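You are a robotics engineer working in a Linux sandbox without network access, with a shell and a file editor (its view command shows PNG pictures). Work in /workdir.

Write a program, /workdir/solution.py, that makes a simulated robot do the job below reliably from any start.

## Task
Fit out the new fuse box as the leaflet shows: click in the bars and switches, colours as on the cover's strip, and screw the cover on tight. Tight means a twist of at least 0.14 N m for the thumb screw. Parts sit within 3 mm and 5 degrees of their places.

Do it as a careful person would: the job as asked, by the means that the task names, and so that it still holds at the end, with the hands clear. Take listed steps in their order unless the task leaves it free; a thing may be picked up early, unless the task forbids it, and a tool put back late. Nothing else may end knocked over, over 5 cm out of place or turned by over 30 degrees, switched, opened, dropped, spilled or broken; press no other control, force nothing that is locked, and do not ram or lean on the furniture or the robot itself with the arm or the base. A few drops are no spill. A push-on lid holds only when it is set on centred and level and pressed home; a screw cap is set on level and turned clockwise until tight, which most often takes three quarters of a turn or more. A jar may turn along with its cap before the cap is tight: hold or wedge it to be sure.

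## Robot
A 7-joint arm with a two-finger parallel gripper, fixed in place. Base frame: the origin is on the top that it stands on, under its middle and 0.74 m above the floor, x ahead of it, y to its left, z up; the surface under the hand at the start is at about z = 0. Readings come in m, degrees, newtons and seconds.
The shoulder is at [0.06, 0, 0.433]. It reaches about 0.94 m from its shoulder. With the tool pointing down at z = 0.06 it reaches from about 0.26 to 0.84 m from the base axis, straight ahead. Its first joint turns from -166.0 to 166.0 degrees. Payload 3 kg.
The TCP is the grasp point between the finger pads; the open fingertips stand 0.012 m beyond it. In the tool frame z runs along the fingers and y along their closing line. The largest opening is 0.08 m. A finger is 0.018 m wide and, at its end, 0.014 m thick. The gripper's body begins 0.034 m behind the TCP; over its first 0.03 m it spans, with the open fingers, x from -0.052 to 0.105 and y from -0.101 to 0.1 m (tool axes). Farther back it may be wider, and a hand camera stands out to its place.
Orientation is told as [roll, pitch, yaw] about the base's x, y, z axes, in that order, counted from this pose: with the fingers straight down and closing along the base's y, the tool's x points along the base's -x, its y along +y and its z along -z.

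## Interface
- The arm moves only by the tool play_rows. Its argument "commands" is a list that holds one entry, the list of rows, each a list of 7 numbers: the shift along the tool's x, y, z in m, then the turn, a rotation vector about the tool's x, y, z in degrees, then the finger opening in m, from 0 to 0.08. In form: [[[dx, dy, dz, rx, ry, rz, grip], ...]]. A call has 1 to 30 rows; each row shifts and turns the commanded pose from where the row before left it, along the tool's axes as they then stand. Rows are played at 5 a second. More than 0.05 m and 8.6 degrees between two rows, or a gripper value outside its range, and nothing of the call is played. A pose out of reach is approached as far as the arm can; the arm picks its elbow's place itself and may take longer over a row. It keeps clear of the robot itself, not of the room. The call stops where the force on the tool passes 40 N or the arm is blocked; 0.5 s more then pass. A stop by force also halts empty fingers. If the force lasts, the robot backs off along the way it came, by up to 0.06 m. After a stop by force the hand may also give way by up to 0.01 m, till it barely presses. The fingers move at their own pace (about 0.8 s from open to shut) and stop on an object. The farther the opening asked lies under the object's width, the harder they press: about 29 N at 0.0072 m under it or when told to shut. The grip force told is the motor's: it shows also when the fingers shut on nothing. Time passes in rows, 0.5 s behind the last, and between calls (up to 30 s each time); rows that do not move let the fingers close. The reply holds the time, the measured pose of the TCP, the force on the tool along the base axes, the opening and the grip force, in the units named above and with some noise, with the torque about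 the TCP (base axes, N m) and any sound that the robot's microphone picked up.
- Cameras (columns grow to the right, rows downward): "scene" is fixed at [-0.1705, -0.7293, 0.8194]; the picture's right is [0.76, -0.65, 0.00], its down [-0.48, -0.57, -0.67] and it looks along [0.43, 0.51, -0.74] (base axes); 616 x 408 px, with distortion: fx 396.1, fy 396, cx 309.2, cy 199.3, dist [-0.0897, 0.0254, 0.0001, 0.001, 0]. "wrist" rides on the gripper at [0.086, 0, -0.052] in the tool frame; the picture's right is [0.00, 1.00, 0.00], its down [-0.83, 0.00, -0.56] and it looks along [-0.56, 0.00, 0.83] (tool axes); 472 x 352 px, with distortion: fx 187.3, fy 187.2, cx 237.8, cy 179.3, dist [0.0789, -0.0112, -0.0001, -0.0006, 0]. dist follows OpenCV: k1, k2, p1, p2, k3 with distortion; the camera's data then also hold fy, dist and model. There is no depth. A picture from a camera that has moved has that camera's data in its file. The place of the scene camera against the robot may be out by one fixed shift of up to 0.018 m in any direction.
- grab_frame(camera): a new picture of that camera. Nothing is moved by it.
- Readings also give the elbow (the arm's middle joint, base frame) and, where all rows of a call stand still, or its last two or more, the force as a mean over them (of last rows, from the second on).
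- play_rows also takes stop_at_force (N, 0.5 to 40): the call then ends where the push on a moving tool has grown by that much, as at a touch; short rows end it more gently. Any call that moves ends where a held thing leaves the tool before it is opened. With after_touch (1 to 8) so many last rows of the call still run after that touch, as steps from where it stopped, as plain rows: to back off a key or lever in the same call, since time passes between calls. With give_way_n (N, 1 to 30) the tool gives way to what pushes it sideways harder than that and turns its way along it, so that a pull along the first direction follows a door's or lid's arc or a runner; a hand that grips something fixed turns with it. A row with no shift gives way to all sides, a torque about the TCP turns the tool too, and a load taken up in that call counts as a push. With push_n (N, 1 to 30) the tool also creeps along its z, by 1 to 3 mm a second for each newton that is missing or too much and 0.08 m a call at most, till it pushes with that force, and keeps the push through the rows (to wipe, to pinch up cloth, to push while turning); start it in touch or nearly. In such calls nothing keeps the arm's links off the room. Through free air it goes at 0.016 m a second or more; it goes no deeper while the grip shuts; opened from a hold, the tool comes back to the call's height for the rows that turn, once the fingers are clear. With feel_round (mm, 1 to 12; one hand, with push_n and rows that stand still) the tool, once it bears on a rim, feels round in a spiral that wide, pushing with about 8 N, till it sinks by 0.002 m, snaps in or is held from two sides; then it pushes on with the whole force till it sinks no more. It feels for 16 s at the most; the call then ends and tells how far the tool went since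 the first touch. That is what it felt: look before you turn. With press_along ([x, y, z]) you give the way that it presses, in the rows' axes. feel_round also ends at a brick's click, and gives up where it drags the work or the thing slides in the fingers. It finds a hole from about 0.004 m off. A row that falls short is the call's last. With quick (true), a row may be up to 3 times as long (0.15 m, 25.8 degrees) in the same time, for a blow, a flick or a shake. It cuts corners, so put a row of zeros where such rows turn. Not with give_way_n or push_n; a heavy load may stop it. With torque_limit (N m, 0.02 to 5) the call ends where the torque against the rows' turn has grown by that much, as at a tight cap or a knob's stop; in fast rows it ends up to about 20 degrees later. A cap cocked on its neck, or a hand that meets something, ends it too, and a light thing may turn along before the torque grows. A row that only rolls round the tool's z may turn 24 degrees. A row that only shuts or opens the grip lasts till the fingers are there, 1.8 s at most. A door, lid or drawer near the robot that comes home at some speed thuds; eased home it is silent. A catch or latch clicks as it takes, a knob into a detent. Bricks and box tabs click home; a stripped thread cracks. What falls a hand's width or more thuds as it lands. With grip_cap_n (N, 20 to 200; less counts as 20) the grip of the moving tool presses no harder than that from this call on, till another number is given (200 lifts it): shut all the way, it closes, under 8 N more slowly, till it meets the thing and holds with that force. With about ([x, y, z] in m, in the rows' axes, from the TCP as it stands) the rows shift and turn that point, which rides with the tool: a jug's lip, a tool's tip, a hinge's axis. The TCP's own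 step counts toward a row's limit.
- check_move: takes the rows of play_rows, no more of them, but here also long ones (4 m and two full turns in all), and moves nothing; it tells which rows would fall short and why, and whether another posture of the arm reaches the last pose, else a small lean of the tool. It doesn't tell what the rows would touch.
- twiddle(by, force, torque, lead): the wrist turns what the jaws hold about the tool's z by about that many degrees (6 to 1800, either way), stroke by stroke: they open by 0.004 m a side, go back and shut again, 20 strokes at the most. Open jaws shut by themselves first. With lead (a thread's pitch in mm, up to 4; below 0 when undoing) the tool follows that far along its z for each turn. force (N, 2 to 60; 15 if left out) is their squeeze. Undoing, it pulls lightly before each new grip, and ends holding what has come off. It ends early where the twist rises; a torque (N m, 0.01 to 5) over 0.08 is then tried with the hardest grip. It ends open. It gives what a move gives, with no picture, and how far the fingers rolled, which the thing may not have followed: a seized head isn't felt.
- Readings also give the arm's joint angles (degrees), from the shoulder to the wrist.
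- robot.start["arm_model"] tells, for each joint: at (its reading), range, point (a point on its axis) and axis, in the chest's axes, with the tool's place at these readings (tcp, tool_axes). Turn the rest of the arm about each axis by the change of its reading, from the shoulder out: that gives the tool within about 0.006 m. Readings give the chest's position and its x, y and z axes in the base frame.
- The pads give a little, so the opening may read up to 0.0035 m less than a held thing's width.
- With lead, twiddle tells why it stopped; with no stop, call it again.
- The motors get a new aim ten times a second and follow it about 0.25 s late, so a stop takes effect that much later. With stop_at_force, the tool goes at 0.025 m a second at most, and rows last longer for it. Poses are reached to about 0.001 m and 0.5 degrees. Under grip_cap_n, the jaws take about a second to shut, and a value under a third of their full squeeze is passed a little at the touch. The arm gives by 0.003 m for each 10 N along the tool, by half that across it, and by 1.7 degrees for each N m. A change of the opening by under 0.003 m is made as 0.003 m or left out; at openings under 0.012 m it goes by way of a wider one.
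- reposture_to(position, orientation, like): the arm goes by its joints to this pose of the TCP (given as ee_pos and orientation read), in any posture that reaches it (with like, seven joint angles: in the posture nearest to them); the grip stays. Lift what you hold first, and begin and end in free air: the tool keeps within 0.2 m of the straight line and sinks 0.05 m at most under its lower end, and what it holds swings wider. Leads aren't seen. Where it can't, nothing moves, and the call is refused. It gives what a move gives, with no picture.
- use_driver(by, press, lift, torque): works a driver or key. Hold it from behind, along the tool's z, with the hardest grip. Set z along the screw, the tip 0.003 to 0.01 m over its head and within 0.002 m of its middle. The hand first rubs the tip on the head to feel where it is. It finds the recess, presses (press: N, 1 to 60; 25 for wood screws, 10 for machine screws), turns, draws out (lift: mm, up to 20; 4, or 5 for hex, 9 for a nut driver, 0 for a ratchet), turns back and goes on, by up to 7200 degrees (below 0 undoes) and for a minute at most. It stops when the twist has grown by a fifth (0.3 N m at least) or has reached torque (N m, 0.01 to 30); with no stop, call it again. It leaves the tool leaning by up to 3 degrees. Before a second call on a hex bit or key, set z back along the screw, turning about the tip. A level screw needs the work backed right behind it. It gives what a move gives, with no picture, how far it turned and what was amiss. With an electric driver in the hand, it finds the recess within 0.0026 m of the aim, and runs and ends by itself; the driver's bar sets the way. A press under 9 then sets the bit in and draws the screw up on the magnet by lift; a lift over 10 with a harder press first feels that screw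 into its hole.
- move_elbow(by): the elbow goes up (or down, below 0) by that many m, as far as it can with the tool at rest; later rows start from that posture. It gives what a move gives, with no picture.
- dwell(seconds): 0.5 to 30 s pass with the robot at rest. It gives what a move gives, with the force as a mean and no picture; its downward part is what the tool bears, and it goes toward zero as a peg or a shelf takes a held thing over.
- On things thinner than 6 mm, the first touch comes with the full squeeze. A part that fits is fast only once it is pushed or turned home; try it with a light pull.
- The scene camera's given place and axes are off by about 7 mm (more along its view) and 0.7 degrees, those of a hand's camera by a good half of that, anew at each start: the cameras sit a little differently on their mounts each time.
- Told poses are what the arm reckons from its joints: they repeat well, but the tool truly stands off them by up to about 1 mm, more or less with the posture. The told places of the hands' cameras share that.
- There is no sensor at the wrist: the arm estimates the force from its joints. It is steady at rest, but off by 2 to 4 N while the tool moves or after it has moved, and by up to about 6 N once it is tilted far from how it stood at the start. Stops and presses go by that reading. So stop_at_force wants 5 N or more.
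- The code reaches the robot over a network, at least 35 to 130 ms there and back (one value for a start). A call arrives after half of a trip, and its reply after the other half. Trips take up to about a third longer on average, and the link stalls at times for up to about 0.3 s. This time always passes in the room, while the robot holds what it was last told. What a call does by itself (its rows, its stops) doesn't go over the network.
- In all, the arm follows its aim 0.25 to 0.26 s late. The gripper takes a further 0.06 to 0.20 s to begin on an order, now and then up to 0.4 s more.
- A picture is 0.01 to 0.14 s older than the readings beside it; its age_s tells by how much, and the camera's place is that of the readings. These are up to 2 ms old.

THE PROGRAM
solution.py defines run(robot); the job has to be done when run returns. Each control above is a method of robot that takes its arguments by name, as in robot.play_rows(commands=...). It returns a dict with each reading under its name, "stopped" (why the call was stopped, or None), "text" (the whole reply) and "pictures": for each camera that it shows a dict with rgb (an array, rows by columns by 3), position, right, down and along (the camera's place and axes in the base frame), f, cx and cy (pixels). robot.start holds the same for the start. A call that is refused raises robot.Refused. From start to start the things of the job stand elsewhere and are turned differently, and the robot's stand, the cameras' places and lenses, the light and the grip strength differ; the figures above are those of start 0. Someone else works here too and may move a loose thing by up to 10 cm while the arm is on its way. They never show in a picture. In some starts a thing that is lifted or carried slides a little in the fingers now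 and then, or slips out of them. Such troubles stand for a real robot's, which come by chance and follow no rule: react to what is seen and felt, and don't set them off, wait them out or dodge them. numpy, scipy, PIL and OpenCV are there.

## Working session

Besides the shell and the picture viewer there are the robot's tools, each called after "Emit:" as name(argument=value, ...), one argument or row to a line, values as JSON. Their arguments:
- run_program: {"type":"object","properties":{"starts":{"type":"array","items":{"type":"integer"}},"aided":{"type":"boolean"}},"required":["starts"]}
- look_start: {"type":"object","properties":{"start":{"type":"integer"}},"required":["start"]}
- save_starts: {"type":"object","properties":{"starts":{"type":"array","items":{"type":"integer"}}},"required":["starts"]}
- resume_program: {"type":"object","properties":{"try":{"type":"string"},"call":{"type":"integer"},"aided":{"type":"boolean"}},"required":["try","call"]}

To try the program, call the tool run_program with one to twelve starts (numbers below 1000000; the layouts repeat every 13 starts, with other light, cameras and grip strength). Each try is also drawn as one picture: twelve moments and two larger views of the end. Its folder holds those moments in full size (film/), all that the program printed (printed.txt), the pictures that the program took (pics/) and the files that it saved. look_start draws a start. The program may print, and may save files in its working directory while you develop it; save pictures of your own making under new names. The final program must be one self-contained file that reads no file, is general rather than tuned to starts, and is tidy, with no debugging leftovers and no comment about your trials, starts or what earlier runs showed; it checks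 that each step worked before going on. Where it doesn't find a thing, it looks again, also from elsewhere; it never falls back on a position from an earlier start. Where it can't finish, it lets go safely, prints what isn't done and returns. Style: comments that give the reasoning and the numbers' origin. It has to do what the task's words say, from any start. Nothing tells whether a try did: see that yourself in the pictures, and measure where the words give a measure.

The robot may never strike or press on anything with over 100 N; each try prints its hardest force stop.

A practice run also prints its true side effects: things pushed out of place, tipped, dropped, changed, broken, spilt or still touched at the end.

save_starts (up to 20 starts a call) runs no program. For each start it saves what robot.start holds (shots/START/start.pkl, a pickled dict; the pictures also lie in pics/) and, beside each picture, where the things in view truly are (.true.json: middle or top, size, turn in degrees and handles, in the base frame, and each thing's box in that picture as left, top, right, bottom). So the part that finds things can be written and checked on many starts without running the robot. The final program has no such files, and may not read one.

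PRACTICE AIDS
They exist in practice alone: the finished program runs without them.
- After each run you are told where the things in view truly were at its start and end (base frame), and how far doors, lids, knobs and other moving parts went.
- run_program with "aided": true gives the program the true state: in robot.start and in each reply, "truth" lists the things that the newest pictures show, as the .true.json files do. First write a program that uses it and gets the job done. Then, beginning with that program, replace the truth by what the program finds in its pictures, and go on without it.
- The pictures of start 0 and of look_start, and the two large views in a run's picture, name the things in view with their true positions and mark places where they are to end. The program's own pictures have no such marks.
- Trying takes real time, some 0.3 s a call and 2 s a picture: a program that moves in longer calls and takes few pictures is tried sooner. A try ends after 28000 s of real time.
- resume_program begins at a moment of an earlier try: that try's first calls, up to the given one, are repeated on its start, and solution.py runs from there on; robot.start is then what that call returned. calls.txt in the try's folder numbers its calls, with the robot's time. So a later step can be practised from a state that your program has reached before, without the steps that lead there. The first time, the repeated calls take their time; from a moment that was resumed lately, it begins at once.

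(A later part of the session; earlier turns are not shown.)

```bash
cd /workdir; ps aux | grep -c "[i]deal.py"; cat /tmp/i1.txt | cut -c1-400; echo --; cat /tmp/i2.txt | cut -c1-400; grep -c "def nudge" src/*.py
```

```text
0
--
197 48 breaker [ 475. -105.   70.   -4.  180.    0.] cpu 55 ok nudge[-41.  18.] lost brea>[404. -87.  70. -58. 170.   0.] brea>[ 371. -292.   41.   -5.  125. -125.] brea>[ 374. -327.    0.    0.    0.   95.]
210 33 wide switch [ 356. -275.   69.  101.  149.   -0.] cpu 10 FAIL the arm was stopped on its way wide>[ 500. -490.   41.   85.  -35.  -35.]
233 28 neutral bar [905. 219.   6. -75. -59.  59.] cpu 11 FAIL stuck lost lost
239 46 neutral bar [469. 218.   6.  82.  43.  43.] cpu 118 FAIL there is no way to move the neutral bar to a free spot nudge[36. 26.] lost nudge[-14.  -5.] lost nudge[14.  6.] lost nudge[-14.  -6.] lost nudge[14.  6.] lost nudge[-
src/a_geom.py:0
src/b_shapes.py:0
src/c_vision.py:0
src/d_arm.py:0
src/e_bench.py:0
src/f_plan.py:1
src/g_hands.py:1
src/h_job.py:0
```

```bash
cd /workdir; wc -l src/*; ls runs | tail -5; cat dev/mk.py; cat src/a_geom.py
```

```text
    73 src/a_geom.py
   245 src/b_shapes.py
   339 src/c_vision.py
   172 src/d_arm.py
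   244 src/e_bench.py
   330 src/f_plan.py
   337 src/g_hands.py
   311 src/h_job.py
  2051 total
029_start43
029_start44
029_start46
030_start43
030_start46
"""mk.py [final] | [stop=N] [state=runs/X/sNN.pkl] [extra=file]"""
import sys,glob,pickle,os
os.chdir('/workdir')
o=dict(a.split('=') for a in sys.argv[1:] if '=' in a)
s=''.join(open(f).read() for f in sorted(glob.glob('src/[0a-z]_*.py')))
if 'final' not in sys.argv:
    if 'extra' in o: s+='\n'+open(o['extra']).read()
    st=None;k=0
    if 'state' in o:
        d=pickle.load(open(o['state'],'rb'))
        if 'pic' in d:
            d=d['state'];f=[f for f in sorted(glob.glob(os.path.dirname(o['state'])+'/s[0-9]*.pkl')) if pickle.load(open(f,'rb'))['call']<=d['call']][-1];e=pickle.load(open(f,'rb'));d['table']=e['table'];o['state']=f
            d['things']=[(*t[:3],min((u for u in e['things'] if u[0]==t[0]),key=lambda u:abs(u[2]-t[2]).sum())[3],t[4]) for t in d['things']]
        st=pickle.dumps(d);k=int(o['state'][-6:-4]);print('resume at call',d['call'],'step',k)
    s+=f'\nSTOP_AFTER={o.get("stop",99)}\nSKIP_TO={k}\nSTATE={st!r}\n'+open('dev/hook.py').read()
if 'drop' in o:
    s+=f"\nDROP_P={o['drop']};DROP_SEED={o.get('seed',0)};DROP_EARLY={o.get('early',.45)};DROP_LATE={o.get('late',20)};DROP_KINDS={o.get('kinds','bar,busbar,switch,breaker,screw').split(',')};SKIP_STEPS={o.get('skip','tighten').split(',')}\n"+open('dev/drops.py').read()
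open('solution.py','w').write(s);compile(s,'solution.py','exec')
import collections
import contextlib
import functools
import itertools
import math

import cv2
import numpy as np
from scipy.optimize import linear_sum_assignment
from scipy.spatial.transform import Rotation


# ------------------------------------------------------------------ poses (4 x 4, mm)

def shift(x=0.0, y=0.0, z=0.0):
    pose = np.eye(4)
    pose[:3, 3] = x, y, z
    return pose


def turn(x=0.0, y=0.0, z=0.0):
    """The turn by a rotation vector in degrees."""
    pose = np.eye(4)
    pose[:3, :3] = cv2.Rodrigues(np.radians([x, y, z]).astype(float))[0]
    return pose


def upright(x, y, yaw, z=0.0):
    return shift(x, y, z) @ turn(z=yaw)


def inverse(pose):
    back = np.eye(4)
    back[:3, :3] = pose[:3, :3].T
    back[:3, 3] = -pose[:3, 3] @ pose[:3, :3]
    return back


def carry(pose, points):
    return np.asarray(points, float) @ pose[:3, :3].T + pose[:3, 3]


def twist(pose):
    """A pose as six numbers: its shift, then its rotation vector in degrees."""
    return np.r_[pose[:3, 3], Rotation.from_matrix(pose[:3, :3]).as_rotvec(degrees=True)]


def untwist(six):
    return shift(*six[:3]) @ turn(*six[3:])


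def apart(a, b):
    """Distance (mm) and angle (degrees) between two poses."""
    six = twist(inverse(a) @ b)
    return np.linalg.norm(six[:3]), np.linalg.norm(six[3:])


def blend(a, b, share):
    return a @ untwist(twist(inverse(a) @ b) * share)


def yaw_of(pose):
    return math.degrees(math.atan2(pose[1, 0], pose[0, 0]))


def wrap(angle, middle=0.0):
    return (angle - middle + 180) % 360 - 180 + middle


def unit(vectors):
    return vectors / np.maximum(np.linalg.norm(vectors, axis=-1, keepdims=True), 1e-9)
```

```bash
cd /workdir; cat src/b_shapes.py src/d_arm.py
```

```text
# ------------------------------------------------------------------ shapes

# Rough colours (red, green, blue as shares of white). They only say which way
# the colour changes across an edge.
TONES = dict(white=(1, 1, 1), dark=(.22, .21, .21), steel=(.85, .86, .88), grey=(.36, .35, .36),
             wood=(.85, .68, .47), board=(.55, .4, .24), brass=(.68, .52, .2), copper=(.5, .3, .2),
             table=(.54, .42, .33), paint=(.5, .42, .58), red=(.95, .35, .33), purple=(.62, .45, .8),
             blue=(.33, .48, .78), green=(.33, .6, .33), yellow=(.98, .85, .35), orange=(.98, .65, .38),
             black=(.3, .3, .3))


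def block(x0, x1, y0, y1, z0, z1, tone):
    x0, x1, y0, y1 = *sorted((x0, x1)), *sorted((y0, y1))
    return np.array([(x0, y0), (x1, y0), (x1, y1), (x0, y1)], float), z0, z1, tone


def rod(x, y, radius, z0, z1, tone, sides=12):
    angles = np.arange(sides) * 2 * math.pi / sides
    radius *= 2 / (1 + math.cos(math.pi / sides))
    return np.c_[x + radius * np.cos(angles), y + radius * np.sin(angles)], z0, z1, tone


def label(x0, x1, y0, y1, z, tone):
    return block(x0, x1, y0, y1, z - .1, z + .1, tone)


class Shape:
    """A union of upright convex prisms, kept as bounding planes and as points along the edges.

    The first prism's tone is the one that the shape is known by."""

    def __init__(self, prisms, step=2.0):
        self.prisms, self.tone, self.step = prisms, prisms[0][3], step
        planes, self.first, self.corners, tones, edges = [], [], [], [], []
        for outline, z0, z1, tone in prisms:
            self.first.append(len(planes))
            self.corners.append(np.array([(*corner, z) for corner in outline for z in (z0, z1)]))
            planes += [(0, 0, 1, z1), (0, 0, -1, -z0)]
            for a, b in zip(outline, np.roll(outline, -1, 0)):
                normal = unit(np.array([b[1] - a[1], a[0] - b[0]]))
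                planes.append((*normal, 0, normal @ a))
                edges.append(((*a, z1), (*b, z1)))
                if z1 - z0 > 1:
                    edges += [((*a, z0), (*b, z0)), ((*a, z0), (*a, z1))]
            tones += [TONES[tone]] * (len(outline) + 2)
        planes = np.array(planes, np.float32)
        self.normals, self.offsets, self.tones = planes[:, :3], planes[:, 3], np.array(tones)
        self.owner = np.searchsorted(self.first, np.arange(len(planes)), 'right') - 1
        points, tangents, ranks = [], [], []
        for a, b in np.array(edges, float):
            count = max(1, round(np.linalg.norm(b - a) / step))
            points.append(a + np.outer((np.arange(count) + .5) / count, b - a))
            tangents.append(np.tile(unit(b - a), (count, 1)))
            ranks.append(np.arange(count) - count // 2)
        self.points, self.tangents, self.ranks = map(np.concatenate, (points, tangents, ranks))
        self.low, self.high = self.points.min(0), self.points.max(0)
        self.middle = (self.low + self.high) / 2
        self.radius = np.linalg.norm(self.high - self.middle)
        self.vertices = np.concatenate(self.corners)

    def joined(self, other, pose):
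        """This shape with another standing upright in it."""
        return Shape(self.prisms + [(outline @ pose[:2, :2].T + pose[:2, 3], z0 + pose[2, 3], z1 + pose[2, 3], tone)
                                    for outline, z0, z1, tone in other.prisms])

    def near(self, points, margin):
        return ((points > self.low - margin) & (points < self.high + margin)).all(1)

    def distance(self, points):
        """How far each point lies outside (negative inside); a little short at corners."""
        heights = points.astype(np.float32) @ self.normals.T - self.offsets
        return np.maximum.reduceat(heights, self.first, 1).min(1)

    def trace(self, origin, rays):
        """Where rays from one point first meet the shape: distance (inf for none) and plane."""
        slope = rays.astype(np.float32) @ self.normals.T
        slope[abs(slope) < 1e-7] = 1e-7
        at = (self.offsets - self.normals @ origin.astype(np.float32)) / slope
        entries = np.where(slope < 0, at, -np.inf)
        enter = np.maximum.reduceat(entries, self.first, 1)
        leave = np.minimum.reduceat(np.where(slope > 0, at, np.inf), self.first, 1)
        enter[(enter >= leave) | (enter <= 0)] = np.inf
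        prism = enter.argmin(1)
        plane = np.where(self.owner == prism[:, None], entries, -np.inf).argmax(1)
        return enter.min(1), plane


class Thing:
    """A shape at a pose in the base frame."""

    def __init__(self, name, shape, pose):
        self.name, self.shape, self.pose = name, shape, pose
        self.lost = self.fresh = self.doubtful = False
        # The colours seen on it, and the tool's poses at which it could not be taken.
        self.colours, self.snags = [], []

    def at(self, pose):
        return Thing(self.name, self.shape, pose)

    @property
    def middle(self):
        return carry(self.pose, self.shape.middle)

    @property
    def bounds(self):
        vertices = carry(self.pose, self.shape.vertices)
        return vertices.min(0), vertices.max(0)


def gap(a, b, enough=30.0):
    """Clearance between two things, counted up to enough.

    Convex bodies overlap only if an edge of one enters the other."""
    (low_a, high_a), (low_b, high_b) = a.bounds, b.bounds
    if max((low_a - high_b).max(), (low_b - high_a).max()) > enough:
        return enough
    least = enough
    for one, other in ((a, b), (b, a)):
        points = carry(inverse(other.pose) @ one.pose, one.shape.points)
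        points = points[other.shape.near(points, enough)]
        if len(points):
            least = min(least, float(other.shape.distance(points).min()))
    return least


def overlap(a, b):
    """Whether two things would fill the same space, with the inner halves of their prisms."""
    return any(other.shape.distance(carry(inverse(other.pose) @ one.pose, np.concatenate(
        [np.r_[(corners + corners.mean(0)) / 2, [corners.mean(0)]] for corners in one.shape.corners]))).min() < -1.5
        for one, other in ((a, b), (b, a))) or gap(a, b, 1) < -3


def room(things, others, enough=30.0):
    return min((gap(thing, other, enough) for thing in things for other in others), default=enough)


def lowest(things):
    return min(thing.bounds[0][2] for thing in things)


# The kit's sizes in mm, measured in pictures of it. Every part has its origin under its middle.
# In the box and the cover x runs along the rail and +y is the side of the earth and neutral bars.
MODULE = 18
FLOOR, CLIP_TOP, RIM, POST_TOP, POST_X = 17.5, 22.5, 45.0, 76.0, 133.0
ON_RAIL = 30.5
BAR_SEATS = {'neutral bar': (60, 60, 40, 'blue'), 'earth bar': (-60, 60, 40, 'green'),
             'busbar': (-18, -34, 81, 'orange')}


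def box_shape():
    parts = [block(-147.3, 147.3, -82.3, 82.3, 13, FLOOR, 'white'), block(-167.1, 167.1, -99.5, 99.5, 0, 13, 'board'),
             block(-108.7, 108.7, -17.6, 17.6, 34.4, 35.2, 'steel'), block(-108.7, 108.7, -12, 12, FLOOR, 34.4, 'steel')]
    for side in (-1, 1):
        parts += [block(-150, 150, side * 82.3, side * 84.9, 13, RIM, 'white'),
                  block(side * 147.3, side * 150, -82.3, 82.3, 13, RIM, 'white'),
                  block(side * 108.7, side * 115.6, -19.7, 19.7, 29, 48.8, 'steel'),
                  rod(side * POST_X, 0, 8, FLOOR, 62, 'white'), rod(side * POST_X, 0, 7.8, 62, POST_TOP, 'brass'),
                  rod(side * POST_X, 0, 2.5, POST_TOP - .1, POST_TOP + .1, 'dark', 8)]
    for x, y, half, tone in BAR_SEATS.values():
        length, width = (25, 5) if half < 50 else (30, 4.5)
        parts.append(label(x - length, x + length, y - width, y + width, FLOOR, tone))
        for end in (-1, 1):
            inner, outer = x + end * (half + .6), x + end * (half + 3.2)
            parts.append(block(inner, outer, y - 9.2, y + 9.2, FLOOR, CLIP_TOP, 'white'))
            parts += [block(inner - end * 7, inner, y + side * 6.6, y + side * 9.2, FLOOR, CLIP_TOP, 'white') for side in (-1, 1)]
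    return Shape(parts)


@functools.cache
def breaker_shape(modules, tone='paint'):
    half = modules * MODULE / 2 - .15
    parts = [block(-half, half, -26, 41, 5.7, 44, 'white'), block(-half, half, -41, -26, 11.3, 44, 'white'),
             block(-half, half, -26, -18, 0, 5.7, 'white'), block(-half, half, 18, 41, 0, 5.7, 'white'),
             block(-half, half, -22.5, 22.5, 44, 62, 'white'),
             label(1.2 - half, half - 1.2, 1.5, 20.9, 62, tone), label(2.4 - half, half - 2.4, -17.9, -2.2, 62, 'dark'),
             block(3 - half, half - 3, -17, -10.2, 62, 69.5, tone)]
    for x in (np.arange(modules) - (modules - 1) / 2) * MODULE:
        parts += [rod(x, y, 3.7, 43.9, 44.1, 'grey', 8) for y in (-32, 32)]
    return Shape(parts)


def bar_shape(tone):
    return Shape([block(-40, 40, -6, 6, 0, 20, tone), block(-37, 37, -4, 4, 20, 29, 'brass')])


def busbar_shape():
    pins = [block(k * MODULE - 2, k * MODULE + 2, -.6, .6, 11, 23, 'copper') for k in range(-4, 5)]
    return Shape([block(-81, 81, -6, 6, 0, 11, 'grey')] + pins)


COVER_TOP, HANDLE_Y, STRIP_Y = 33.3, -46.0, 33.2


def cover_shape():
    under = COVER_TOP - 2
    parts = [block(-50, 50, HANDLE_Y - 5, HANDLE_Y + 5, COVER_TOP, 49, 'white'),
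             label(-107.3, 107.3, STRIP_Y - 3.9, STRIP_Y + 3.9, COVER_TOP, 'paint'),
             label(-45, 45, 62.5, 73.7, COVER_TOP, 'yellow')]
    for side in (-1, 1):
        parts += [block(-150, 150, side * 23.4, side * 85, under, COVER_TOP, 'white'),
                  block(side * 109, side * 150, -23.4, 23.4, under, COVER_TOP, 'white'),
                  block(-150, 150, side * 82.5, side * 85, 0, under, 'white'),
                  block(side * 147.5, side * 150, -82.5, 82.5, 0, under, 'white'),
                  rod(side * POST_X, 0, 3.3, COVER_TOP - .1, COVER_TOP + .1, 'dark', 8)]
    return Shape(parts)


def rack_shape():
    return Shape([block(-45, 45, -22, 22, 0, 22, 'wood')])


def leaflet_shape():
    return Shape([block(-210, 210, 3, 305, -3, 0, 'white')])


def screw_shape():
    return Shape([rod(0, 0, 10.7, 19, 29, 'dark', 16), rod(0, 0, 2.5, 0, 19, 'steel', 8)])


@functools.cache
def finger_shape(opening, extra=0.0):
    """Both fingers in the tool frame: pads 18 x 14 up to 12 beyond the TCP, thicker behind them, then their slide."""
    parts = [block(-22, 22, -101, 101, -45, -34, 'dark')]
    for side in (-1, 1):
        for z0, z1, thick in ((-8, 12 + extra, 14), (-15, -8, 20), (-34, -15, 27)):
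            parts.append(block(-9 - extra, 9 + extra, side * (opening / 2 - extra), side * (opening / 2 + thick + extra),
                               z0, z1, 'dark'))
    return Shape(parts)


# The hand's body, the block on its back, its camera and its neck, as the scene camera shows them.
PALM = Shape([block(-22, 22, -101, 101, -60, -34, 'white'), block(-32, 32, -101, 101, -155, -60, 'white'),
              block(-53, 0, -17, 17, -86, -48, 'dark'), block(0, 114, -16, 16, -100, -51, 'dark'),
              rod(0, 0, 60, -330, -110, 'white', 8)], 4)
# The housing of the joint before the last, along its axis; the forearm meets it at either end.
WRIST = Shape([rod(0, 0, 60, -130, 130, 'white', 8)], 10)
# The room's wall, counted from the foot of the leaflet, which stands some 200 before it and up to 8 degrees askew.
WALL = Shape([(np.array([(0, 190), (side * 900, 64), (side * 900, 600), (0, 600)], float)[::side], 0, 900, 'copper')
              for side in (-1, 1)], 100)

# The plate that the arm stands on overhangs the table; behind it stands a mast.
STAND = Thing('stand', Shape([block(-210, 140, -130, 230, 70, 100, 'dark'), rod(0, 0, 110, 0, 70, 'steel'),
                              rod(60, 0, 75, 100, 400, 'white'), rod(-170, 180, 30, 100, 900, 'dark')]), np.eye(4))


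# ------------------------------------------------------------------ the arm

FINGERS_DOWN = turn(y=180)
SHOULDER = np.array([60.0, 0.0, 433.0])
# From the shoulder to the wrist at the two ends of the elbow's range.
FOLDED, STRETCHED = 212.0, 710.0


class Trouble(Exception):
    """A step did not work as planned."""


class Stuck(Exception):
    """Trying again would not help."""


def tool_pose(x, y, z, yaw, lean=0.0):
    """Fingers down, turned by yaw; a lean above 0 swings the camera's side of the hand up."""
    return upright(x, y, yaw, z) @ turn(y=lean) @ FINGERS_DOWN


def to_polar(pose):
    """A tool pose as seen from the first joint: azimuth, radius, height, tilt (2 numbers), spin.

    The spin is about the last joint's angle, negated, which runs from -119 to 209 degrees."""
    x, y, z = pose[:3, 3] - SHOULDER * (1, 1, 0)
    azimuth = math.degrees(math.atan2(y, x))
    local = turn(z=-azimuth) @ pose @ FINGERS_DOWN
    axis = np.cross((0, 0, 1), local[:3, 2])
    tilt = unit(axis) * math.degrees(math.atan2(np.linalg.norm(axis), local[2, 2]))
    return np.array([azimuth, math.hypot(x, y), z, tilt[0], tilt[1], wrap(yaw_of(turn(*-tilt) @ local), 45)])


def from_polar(polar):
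    azimuth, radius, z, tilt_x, tilt_y, spin = polar
    return (shift(*SHOULDER[:2]) @ turn(z=azimuth) @ shift(radius, 0, z) @ turn(tilt_x, tilt_y)
            @ turn(z=spin) @ FINGERS_DOWN)


def elbow_and_wrist(pose):
    """With the elbow on top: the distance from the shoulder to the wrist, and the wrist's bend in degrees.

    In the arm's model the wrist's centre lies 207 behind the TCP and 88 to the shoulder's side, the
    elbow is 327 from the shoulder and 393 from the wrist, and the forearm's axis is 12 degrees off that line."""
    wrist = carry(pose, (0, 0, -206.8)) - SHOULDER
    along = wrist @ pose[:3, 2]
    aside = math.sqrt(max(wrist @ wrist - along ** 2, 0)) - 88.3
    span = math.hypot(along, aside)
    cosine = (392.8 ** 2 + span ** 2 - 326.6 ** 2) / (2 * 392.8 * span)
    return span, math.degrees(math.atan2(aside, along) - math.acos(max(-1, min(cosine, 1)))) - 12.1


def reach_left(pose):
    """How far inside the joints' ranges a tool pose lies (about mm; below 0: outside)."""
    span, bend = elbow_and_wrist(pose)
    spin = to_polar(pose)[5]
    return min(span - FOLDED, 2 * (STRETCHED - span), 3 * (bend + 33), 2 * (spin + 112), 2 * (202 - spin))


def ease(pose):
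    """The same for a pose to work in. A sideways tilt rolls the forearm, the more the straighter the wrist is."""
    return min(reach_left(pose), 5 * (28 + .7 * max(elbow_and_wrist(pose)[1], 0) - abs(to_polar(pose)[3])))


def straight(start, goal, step=45.0):
    distance, angle = apart(start, goal)
    count = max(1, math.ceil(distance / step), math.ceil(angle / 8))
    return [blend(start, goal, k / count) for k in range(1, count + 1)]


def arc(start, goal):
    """Poses from start to goal round the first joint, within the limits of a row (50 mm, 8.6 degrees)."""
    a, b = to_polar(start), to_polar(goal)
    for count in itertools.count(max(1, math.ceil(apart(start, goal)[1] / 8.3))):
        poses = [from_polar(a + (b - a) * k / count) for k in range(1, count)] + [goal]
        if (np.max([apart(p, q) for p, q in zip([start] + poses, poses)], 0) < (47, 8.3)).all():
            return poses


class Arm:
    """The robot's controls in terms of absolute tool poses in mm."""

    def __init__(self, robot):
        self.robot = robot
        self.read(robot.start)
        self.aim, self.grip = self.pose, self.width

    def read(self, reply):
        self.reply = reply
        self.pose = shift(*np.array(reply['ee_pos']) * 1000)
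        self.pose[:3, :3] = Rotation.from_euler('xyz', reply['orientation'], degrees=True).as_matrix()
        self.pose = self.pose @ FINGERS_DOWN
        self.width = min(max(reply['width'] * 1000, 0.0), 80.0)
        self.heard = str(reply.get('heard') or '')

    def rows(self, poses, start):
        steps = [twist(inverse(a) @ b) for a, b in zip([start] + poses, poses)]
        return [[*(float(v) for v in np.round(step[:3] / 1000, 6)),
                 *(float(v) for v in np.where(abs(step[3:]) > 1e-4, step[3:], 0)), self.grip / 1000] for step in steps]

    def play(self, poses, **options):
        """Go through the poses; tells whether the last one was reached."""
        heard = ''
        for first in range(0, len(poses), 30):
            part = poses[first:first + 30]
            self.read(self.robot.play_rows(commands=[self.rows(part, self.aim)], **options))
            self.heard = heard = heard + self.heard
            distance, angle = apart(part[-1], self.pose)
            # Half a degree of doubt about the tool's axes adds up to 1 % of the way.
            if self.reply['stopped'] or distance > 4 + apart(self.aim, part[-1])[0] / 100 or angle > 3:
                self.aim = self.pose
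                return False
            # Rows count from the commanded pose, on which the arm lands with up to 1 mm of scatter,
            # so a reading corrects the reckoned aim only in part.
            self.aim = blend(part[-1], self.pose, .25 if distance < 1.5 else .7)
        return True

    def can(self, poses):
        picked = poses[::-math.ceil(len(poses) / 30)][::-1]
        return 'fall short' not in self.robot.check_move(commands=[self.rows(picked, self.aim)])['text']

    def go(self, goal, step=45.0, **options):
        return self.play(straight(self.aim, goal, step), **options)

    def settle(self, goal):
        """The arm lands some 0.3 mm off, differently each time; go again until it is nearer than that."""
        for _ in range(4):
            if np.linalg.norm((self.pose - goal)[:2, 3]) < .3:
                break
            self.go(goal)

    def press(self, force, rows=8, slide=np.zeros(3), **options):
        """Creep straight down until the tool pushes with this force, and keep that up through a slide."""
        down = [float(v) for v in -self.aim[2, :3].round(4)]
        self.play([shift(*slide * k / rows) @ self.aim for k in range(1, rows + 1)], push_n=force, press_along=down, **options)
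        self.aim = self.pose

    @property
    def twisted(self):
        """How far the upper arm and the forearm are rolled; with the elbow on top, neither is."""
        return max(abs(self.reply['joint angles'][k]) for k in (2, 4))

    def untwist(self, tolerated=15):
        """Put the elbow back on top. Rows let the arm roll, and a rolled wrist flips over when it straightens.

        In steps of 40 degrees the tool strays by no more than 15 mm."""
        azimuth, *_, spin = to_polar(self.aim)
        angles = Rotation.from_matrix((self.aim @ FINGERS_DOWN)[:3, :3]).as_euler('xyz', degrees=True)
        before = math.inf if self.twisted > tolerated else 0
        while 15 < self.twisted < before - 10:
            before, like = self.twisted, np.array(self.reply['joint angles'])
            like[::2] += ((azimuth, 0, 0, -spin) - like[::2]) * min(1, 40 / before)
            with contextlib.suppress(self.robot.Refused):
                self.read(self.robot.reposture_to(position=(self.aim[:3, 3] / 1000).tolist(), orientation=angles.tolist(),
                                                  like=like.tolist()))

    def spin(self, angle, strokes):
        """Turn a knob clockwise: shut, roll, open and roll back, so many times."""
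        def rows(opening, roll):
            return [[0, 0, 0, 0, 0, step, opening / 1000] for step in (0, *[roll / 3] * 3, 0)]
        self.read(self.robot.play_rows(commands=[(rows(12, angle) + rows(self.grip, -angle)) * strokes]))
        self.aim = self.pose

    def twiddle(self, **options):
        self.read(self.robot.twiddle(**options))
        self.aim, self.grip = self.pose, self.width

    def open(self, opening):
        self.grip = float(opening)
        return self.play([self.aim])
```

```bash
cd /workdir; cat src/f_plan.py
```

```text
# ------------------------------------------------------------------ planning

# The tool's pose in the thing's frame, the thing's width there, and the opening to come with.
# A light part turns square to the jaws as they shut, so they may come askew: by so much, in the tool's frame.
Grip = collections.namedtuple('Grip', 'pose width opening skew', defaults=[np.eye(4)])
# The toggles of fitted switches and the stand's plate reach up to 100. Long ways are gone higher still,
# since a part that swings in the fingers hangs lower than is known.
CLEAR_Z, TRAVEL_Z = 115.0, 135.0
BARS = ('neutral bar', 'earth bar')

# How each part is held to be fitted: TCP, width, and the opening at which it is let go in the box.
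# A switch is held by its nose, a little to its free side, so that the fingers pass the last one's nose.
# The busbar's body lies too near the rail for a finger, so it is held by its middle pin.
FITTING = {**dict.fromkeys((NARROW, WIDE), ((-2.5, 0, 58), 45, 54)), **dict.fromkeys(BARS, ((0, 0, 24), 12, 15)),
           'busbar': ((0, 0, 29), 1.2, 5), 'cover': ((0, HANDLE_Y, 47), 10, 15), SCREW: ((0, 0, 32), 21.4, 28)}
# All pairs of faces by which a thing can be moved: their middle, the turn that takes y to their normal, their distance.
X, Y, Z = turn(z=90), np.eye(4), turn(x=90)
PINCHES = {
    **{name: [(0, 0, 56, Y, 45), (0, 33, 22, Z, 44)] + [(0, y, z, X, width) for y, z in ((0, 50), (0, 30), (-25, 28), (25, 28))]
       for name, width in ((NARROW, 17.7), (WIDE, 35.7))},
    **dict.fromkeys(BARS, [pinch for x in (0, -32, 32) for pinch in ((x, 0, 10, Y, 12), (x, 0, 14.5, Z, 29))] + [(0, 0, 33, X, 74)]),
    'busbar': [pinch for x in (0, -36, 36, -72, 72) for pinch in ((x, 0, 10, Y, 12), (x, 0, 11.5, Z, 23))]
    + [(x, 0, 23, Y, 1.2) for x in range(-54, 55, MODULE)],
    SCREW: [(0, 0, z, turn(z=yaw), width) for z, width in ((24, 21.4), (6, 5), (-3, 5)) for yaw in range(0, 180, 30)] + [(0, 0, 14.5, Z, 29)],
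    'cover': [(x, HANDLE_Y, 43, Y, 10) for x in (0, -35, 35)] + [(x, 54.2, 28, Y, 61.6) for x in (0, -70, 70)]
    + [(x, y, 28, X, 41) for x in (-129.5, 129.5) for y in (-11, 11)],
    'box': [(x, y, 38, Y, 3) for x in range(-120, 121, 30) for y in (-83.5, 83.5)]
    + [(x, 0, 69, normal, 15.6) for x in (-POST_X, POST_X) for normal in (X, Y)]}


def hand(tool, opening):
    return [Thing('fingers', finger_shape(round(opening)), tool), Thing('palm', PALM, tool)]


def wrist_room(tool, others, enough):
    """The wrist's clearance from what is high enough to meet it. It lies 88 to the shoulder's side of the hand."""
    x, y, _ = carry(inverse(tool), SHOULDER)
    wrist = Thing('wrist', WRIST, tool @ turn(z=math.degrees(math.atan2(y, x))) @ shift(88, 0, -207) @ turn(x=90))
    return room([wrist], [other for other in others if other.name in ('leaflet', 'wall')], enough)


def fitting_grips(thing):
    if thing.name == SCREW and thing.pose[2, 2] < .9:
        # A fallen screw is taken with the hand leaning over its knob; it goes in with a lean of up to 47 degrees.
        return list(backed_off(thing, [grip for grip in pinches(thing, 52) if grip.pose[2, 2] < -.68 and grip.pose[2, 3] > 20]))
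    point, width, least = FITTING[thing.name]
    ways = itertools.product(range(0, 360, 30), (0, 20, -20)) if thing.name == SCREW else ((0, 0), (180, 0))
    return [Grip(tool_pose(*point, *way), width, opening) for way in ways for opening in (width + 16, least)]


def pinches(thing, steepest=35):
    """All grips from above, leaning about the closing line by up to so many degrees."""
    grips = [Grip(shift(*point) @ normal @ tool_pose(0, 0, 0, 0, lean) @ turn(z=flip), width, min(width + 14, 80))
             for *point, normal, width in PINCHES[thing.name] if abs((thing.pose @ normal)[2, 1]) < .45
             for lean in range(-180, 180, 5) for flip in (0, 180)]
    return [grip for grip in grips if -(thing.pose @ grip.pose)[2, 2] > math.cos(math.radians(steepest))]


def skewed(thing, grips):
    """The grips with the jaws turned by up to 36 degrees about the vertical, or tipped by 12."""
    for grip in grips:
        up = (thing.pose @ grip.pose)[2, :3]
        for skew in (*np.outer((18, -18, 36, -36), up), *np.cross((12 * up, -12 * up), (0, 1, 0))):
            yield grip._replace(skew=turn(*skew), opening=min(grip.opening + 8, 80))


def backed_off(thing, grips, *postures):
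    """The grips, each moved along the fingers, or up, as far as the thing itself and the table require."""
    def bites(grip):
        # Both pads have to reach at least 3 mm on to the thing.
        x, y, z = carry(inverse(grip.pose), thing.shape.points).T
        between = y[(abs(x) < 8) & (z < 9) & (abs(y) < grip.opening / 2)]
        return len(between) and np.ptp(between) > grip.width - 2

    for grip in grips:
        down = -(thing.pose @ grip.pose)[2, :3]
        for back, up in ((0, 0), (2, 0), (4, 0), (0, 4), (6, 0), (8, 0), (0, 8), (12, 0), (0, 11)):
            offset = shift(*-down * up) @ shift(z=-back)
            moved = grip._replace(pose=grip.pose @ offset, skew=inverse(offset) @ grip.skew @ offset)
            tools = [thing.pose @ moved.pose @ moved.skew] + [one.pose @ moved.pose for one in postures]
            if all(lowest(hand(tool, grip.opening)) > 1.5 for tool in tools) and room(hand(tools[0], grip.opening), [thing], 3) > 1.5:
                if bites(moved):
                    yield moved
                break


def raised(tool, opening, load=None, height=CLEAR_Z):
    """The tool's pose lifted until hand and load (given in the tool's frame) clear all that lies on the bench.

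    Near the base the elbow can't fold enough for that, so there the hand also leans its wrist
    outward, about the lowest point, which then still comes straight down."""
    def bottom(pose):
        return lowest(hand(pose, opening) + ([load.at(pose @ load.pose)] if load else []))

    pivot, axis = shift(*tool[:2, 3], bottom(tool)), unit(np.cross((0, 0, 1), tool[:3, 3] - SHOULDER))
    for lean in range(0, 21, 2):
        pose = pivot @ turn(*axis * lean) @ inverse(pivot) @ tool
        pose = shift(z=max(0, height - bottom(pose))) @ pose
        if elbow_and_wrist(pose)[0] > FOLDED + 6:
            break
    return pose


def above(thing, tool, opening):
    """The same for the empty hand over a thing that may stand taller."""
    return raised(tool, opening, height=max(thing.bounds[1][2] + 8, CLEAR_Z))


def leeway(thing, grip, others, lifted=True):
    """With how much to spare (about mm, up to 20) the hand gets down to this grip and up again."""
    tool, load = thing.pose @ grip.pose @ grip.skew, thing.at(inverse(grip.pose)) if lifted else None
    top = raised(tool, grip.opening, load)
    spare = -1 if any(max(apart(tool, snag)) < 11 for snag in thing.snags) else min(ease(tool), 3 * reach_left(top), 20)
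    if spare > 0:
        fingers, palm = hand(tool, grip.opening)
        # The arm keeps its hand some 25 mm from its own stand.
        spare = min(spare, 4 * room([fingers], others, 5), 10 * lowest([fingers, palm]), 2 * (room([palm], others, 12) - 2),
                    gap(palm, STAND, 45) - 25, 2 * wrist_room(tool, others, 10))
    if spare > 0 and lifted:
        # Nothing under the stand's plate can be lifted.
        spare = min(spare, 2 * room([thing.at(shift(z=z) @ thing.pose) for z in (30, 65)], [STAND], 12) - 4)
    return spare


def seat_leeway(thing, grip, seat, tall):
    """The same at the thing's seat; a screw may go in at any turn."""
    turns = (yaw_of(grip.pose @ FINGERS_DOWN) + flip for flip in (0, 180)) if thing.name == SCREW else (0,)
    return max(leeway(thing.at(seat @ turn(z=-yaw)), grip, tall) for yaw in turns)


def direct_grips(thing, seat, others, tall):
    """The grips that both take a part from where it lies and fit it, the roomiest first, each with its leeway."""
    def merit(spare, grip):
        tool = thing.pose @ grip.pose
        return spare + grip.opening / 10 - 100 * (1 + tool[2, 2]) + ease(tool) / 1000

    rated = [(leeway(thing, grip, others), grip) for grip in fitting_grips(thing) if thing.pose[2, 2] > .96 or thing.name == SCREW]
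    rated = [(min(spare, 4 * seat_leeway(thing, grip, seat, tall)), grip) for spare, grip in rated if spare > 3]
    return sorted((pair for pair in rated if pair[0] > 3), key=lambda pair: -merit(*pair))


def route(start, goal, opening, load, tall):
    """The way from start to goal, clear of the stand and the leaflet, or None. It is a list of legs, each a list of poses.

    A long way has three: up and out, round, in and down. Between them there is room to untwist the arm."""
    first, last = raised(start, opening, load), raised(goal, opening, load)
    least_reach = min(0, reach_left(first) - 1)

    def clear(tool, margin=4):
        parts = hand(tool, opening) + ([load.at(tool @ load.pose)] if load else [])
        return (reach_left(tool) > least_reach and lowest(parts) > CLEAR_Z - 4 and room(parts, tall, margin + 2) > margin
                and wrist_room(tool, tall, 2) > 0)

    # Repeated poses keep the lagging arm from cutting the corners.
    up, down = straight(start, first) + [first], [last] + straight(last, goal)
    if max(apart(first, last)) < 25 and clear(last):
        return [up + arc(first, last) + down]
    ends = [to_polar(raised(end, opening, load, TRAVEL_Z)) for end in (start, goal)]
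    # Inside a radius of 420 the wrist is almost straight, so the turning is done farther out if there is room.
    for rise, radii in itertools.product((0, 80, 160), ((420, 720), (420, 420), (360, 360), (320, 320))):
        out, over = (from_polar([end[0], np.clip(end[1], *radii), max(ends[0][2], ends[1][2]) + rise, *end[3:]]) for end in ends)
        legs = [arc(first, out), arc(out, over), arc(over, last)]
        if clear(out, 20) and clear(over, 20) and all(map(clear, itertools.chain(*legs))):
            return [up + legs[0], legs[1], legs[2] + down]
    return None


def free_spots(posture, near, yaws, others, table):
    """A resting thing moved to places on the table with room round it, the nearest first."""
    points = square_grid(near, 22, 30, 0).reshape(-1, 3)[:, :2]
    for point in points[np.argsort(np.linalg.norm(points - near[:2], axis=1))]:
        if 330 < np.linalg.norm(point - SHOULDER[:2]) < 720:
            for yaw in yaws:
                placed = posture.at(upright(*point, yaw) @ posture.pose)
                if table.bears(placed) and room([placed], others, 16) > 15:
                    yield placed


def lean_of(grip, *postures):
    """-1 for a hand that points straight down in all these postures of the thing, 0 if it is level in one."""
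    return max((one.pose @ grip.pose)[2, 2] for one in postures)


def rolling_grips(thing, posture, askew=False):
    """Grips that hold a part both as it lies and in this posture, were nothing else about."""
    grips = [grip for grip in pinches(thing, 52) if lean_of(grip, thing, posture) < -.6]
    return list(backed_off(thing, skewed(thing, grips) if askew else grips, posture))


def carrying_grips(thing, posture, others, askew):
    """Those of them that have room where the part lies, the best first."""
    def awkwardness(spare, grip):
        # A part held far from its middle tends to swing.
        return (40 * lean_of(grip, thing, posture) - spare + np.linalg.norm(grip.pose[:3, 3] - thing.shape.middle) / 5
                + apart(grip.skew, np.eye(4))[1] / 3)

    rated = [(leeway(thing, grip, others), grip) for grip in rolling_grips(thing, posture, askew)]
    return [grip for spare, grip in sorted(rated, key=lambda pair: awkwardness(*pair)) if spare > 2]


def carries(thing, seat, others, keep_out, table, tall):
    """Ways to carry a part to a free spot from which it can be fitted: grips, and the part as set down.

    The hand can roll a fallen part by a quarter turn about its closing line. Where one roll doesn't stand it up, it is
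    first rolled on to another face. Where the hand has no room to lean, the part is first moved to where it has."""
    def fits(placed):
        return any(spare > 14 for spare, _ in direct_grips(placed, seat, later, tall))

    def rolls(posture, targets):
        grips = [grip for target in targets for grip in rolling_grips(posture, target)]
        return lambda placed: any(ease(placed.pose @ grip.pose) > 60 and leeway(placed, grip, others) > 12 for grip in grips)

    later, now, goals = others + list(keep_out), settled(thing), [thing.at(np.eye(4))]
    yaws = (0, 30, -30, 60, -60, 90, *(180, 150, -150, 120, -120, -90) * bool(thing.pose[2, 2] < .9))
    rests = [resting(thing, tumble) for tumble in RESTS[thing.name]]
    if thing.name == SCREW:
        # From its head the hand can't roll a screw on to its side, but past the point where it topples.
        goals = rests[:1]
        steps = [resting(thing, turn(y=115))] * bool(now.pose[2, 2] < -.9)
    else:
        steps = [] if rolling_grips(now, *goals) else [rest for rest in rests if rolling_grips(now, rest) and rolling_grips(rest, *goals)]
    aims = [(goal, fits) for goal in goals] + [(step, rolls(step, goals)) for step in steps] + [(step, bool) for step in steps]
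    if steps or now.pose[2, 2] < .9 and thing.name != SCREW:
        aims.append((now, rolls(now, steps or goals)))
    for askew, (posture, suits) in itertools.product((False, True), aims):
        grips = carrying_grips(thing, posture, others, askew)[:12]
        spots = free_spots(posture, thing.middle, yaw_of(seat) + np.array(yaws), later, table)
        ways = (([grip for grip in grips if leeway(placed, grip._replace(skew=np.eye(4)), others) > 5], placed)
                for placed in itertools.islice(spots, 3000 if grips else 0) if suits(placed))
        # A few ways, not next in line, in case the arm refuses the first.
        yield from itertools.islice((way for way in ways if way[0]), 0, 15, 7)


def nudges(thing, others, table):
    """Ways to draw a part out of a corner with the shut fingertips pressed on its top: their poses, and the slide.

    Short slides to where the part can be gripped come first, then those that gain the most room."""
    points = carry(thing.pose, thing.shape.points)
    top = shift(*thing.middle[:2], points[np.linalg.norm((points - thing.middle)[:, :2], axis=1) < 20, 2].max() + 14)
    presses = [Grip(inverse(thing.pose) @ top @ tool_pose(0, 0, 0, yaw, lean), 0, 0) for lean in (0, 15, -15, 30) for yaw in range(0, 360, 15)]
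    presses = [press for press in presses if leeway(thing, press, others, False) > 2]
    grips, ways = rolling_grips(thing, settled(thing))[::3], []
    # What it touches already may guide it.
    margins = {other: min(3, gap(thing, other) - 4) for other in others}
    for heading in range(0, 360, 6):
        usable = presses
        for length in range(15, 241, 15):
            leg = turn(z=heading)[:3, 0] * length
            moved = thing.at(shift(*leg) @ thing.pose)
            if not table.bears(moved, 0) or any(gap(moved, other, 4) < margin for other, margin in margins.items()):
                break
            usable = [press for press in usable if leeway(moved, press, others, False) > 2]
            free = usable and sum(leeway(moved, grip, others) > 12 for grip in grips) > 2
            if usable:
                ways.append((1000 * free + 2 * room([moved], others) - length / 4, usable, leg))
    for _, usable, leg in sorted(ways, key=lambda way: -way[0])[:3]:
        yield from ((thing.pose @ press.pose, leg) for press in usable[:3])


def sweep(thing, legs):
    """The thing at steps along a slide."""
    ends = np.cumsum(legs, 0)
    return [thing.at(shift(*end - leg * share) @ thing.pose) for leg, end in zip(legs, ends) for share in (.75, .5, .25, 0)]


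def drag_grips(thing, leg, others):
    """Grips to slide a thing by. A pull through its middle, from the leading side, doesn't turn it."""
    def awkwardness(grip):
        tool = thing.pose @ grip.pose
        lever = tool[:3, 3] - thing.middle
        return abs(np.cross(lever, unit(leg))[2]) - .3 * lever @ unit(leg) + 100 * (1 + tool[2, 2]) - min(ease(tool), 60) / 4

    for grip in backed_off(thing, sorted(pinches(thing), key=awkwardness)):
        if all(leeway(moved, grip, others, False) > 2 for moved in (thing, *sweep(thing, [leg])[::-2])):
            yield grip


def slides(thing, merit, fixed, loose, table):
    """Ways to slide a large thing over the table, the best first: one or two legs, and the parts in their way."""
    step = 20 * thing.pose[:3, :2] * [[1], [1], [0]]
    # Keep 25 mm from what has to stay and 12 mm from other parts, or at least come no nearer.
    margins = {other: min(25 if other in fixed else 12, gap(thing, other) - 1) for other in fixed + loose}

    @functools.cache
    def meets(cell):
        moved = thing.at(shift(*step @ cell) @ thing.pose)
        return {other for other, margin in margins.items() if gap(moved, other, margin + 1) < margin}

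    ways = []
    for goal in itertools.product(range(-11, 12), repeat=2):
        moved = thing.at(shift(*step @ goal) @ thing.pose)
        if table.bears(moved) and meets(goal).isdisjoint(fixed) and (worth := merit(moved.pose)) > 0:
            for via in {(0, 0), (goal[0], 0), (0, goal[1])}:
                cells = np.r_[np.linspace((0, 0), via, 12), np.linspace(via, goal, 12)].round().astype(int)
                met = set().union(*(meets(tuple(cell)) for cell in cells))
                legs = [step @ leg for leg in (via, np.subtract(goal, via)) if np.any(leg)]
                if legs and met.isdisjoint(fixed):
                    bother = sum(6 if other.name in (NARROW, WIDE) else 2 for other in met)
                    ways.append((worth - bother - sum(2 + .03 * np.linalg.norm(leg) for leg in legs), legs, met))
    for _, legs, met in sorted(ways, key=lambda way: -way[0])[:25]:
        starts = [thing, sweep(thing, legs)[3]]
        if all(next(drag_grips(start, leg, [o for o in fixed + loose if o not in met]), None) for start, leg in zip(starts, legs)):
            yield legs, sorted(met, key=lambda other: -other.shape.radius)


def bar_seat(name):
    return shift(*BAR_SEATS[name][:2], FLOOR)


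# The places in the box that bound all the work on it.
KEY_SEATS = [*((name, bar_seat(name)) for name in BAR_SEATS), *((NARROW, shift(x, 0, ON_RAIL)) for x in (0, -99, 99)),
             ('cover', shift(z=RIM)), *((SCREW, shift(x, 0, POST_TOP)) for x in (-POST_X, POST_X))]


def usual_seat(thing):
    return next(seat for name, seat in KEY_SEATS if name == thing.name.replace(WIDE, NARROW))


def box_merit(pose, tall):
    """How well the upright hand reaches all over a box at this pose. Parts hover with the TCP up to 120 high."""
    worst = 16
    for name, seat in KEY_SEATS:
        point, _, opening = FITTING[name]
        tool = max((pose @ seat @ tool_pose(*point, yaw) for yaw in (0, 180)), key=ease)
        worst = min(worst, ease(tool), ease(shift(z=120 - tool[2, 3]) @ tool))
        if worst > 0:
            worst = min(worst, 4 * (room(hand(tool, opening), tall, 14) - 4))
    return worst
```

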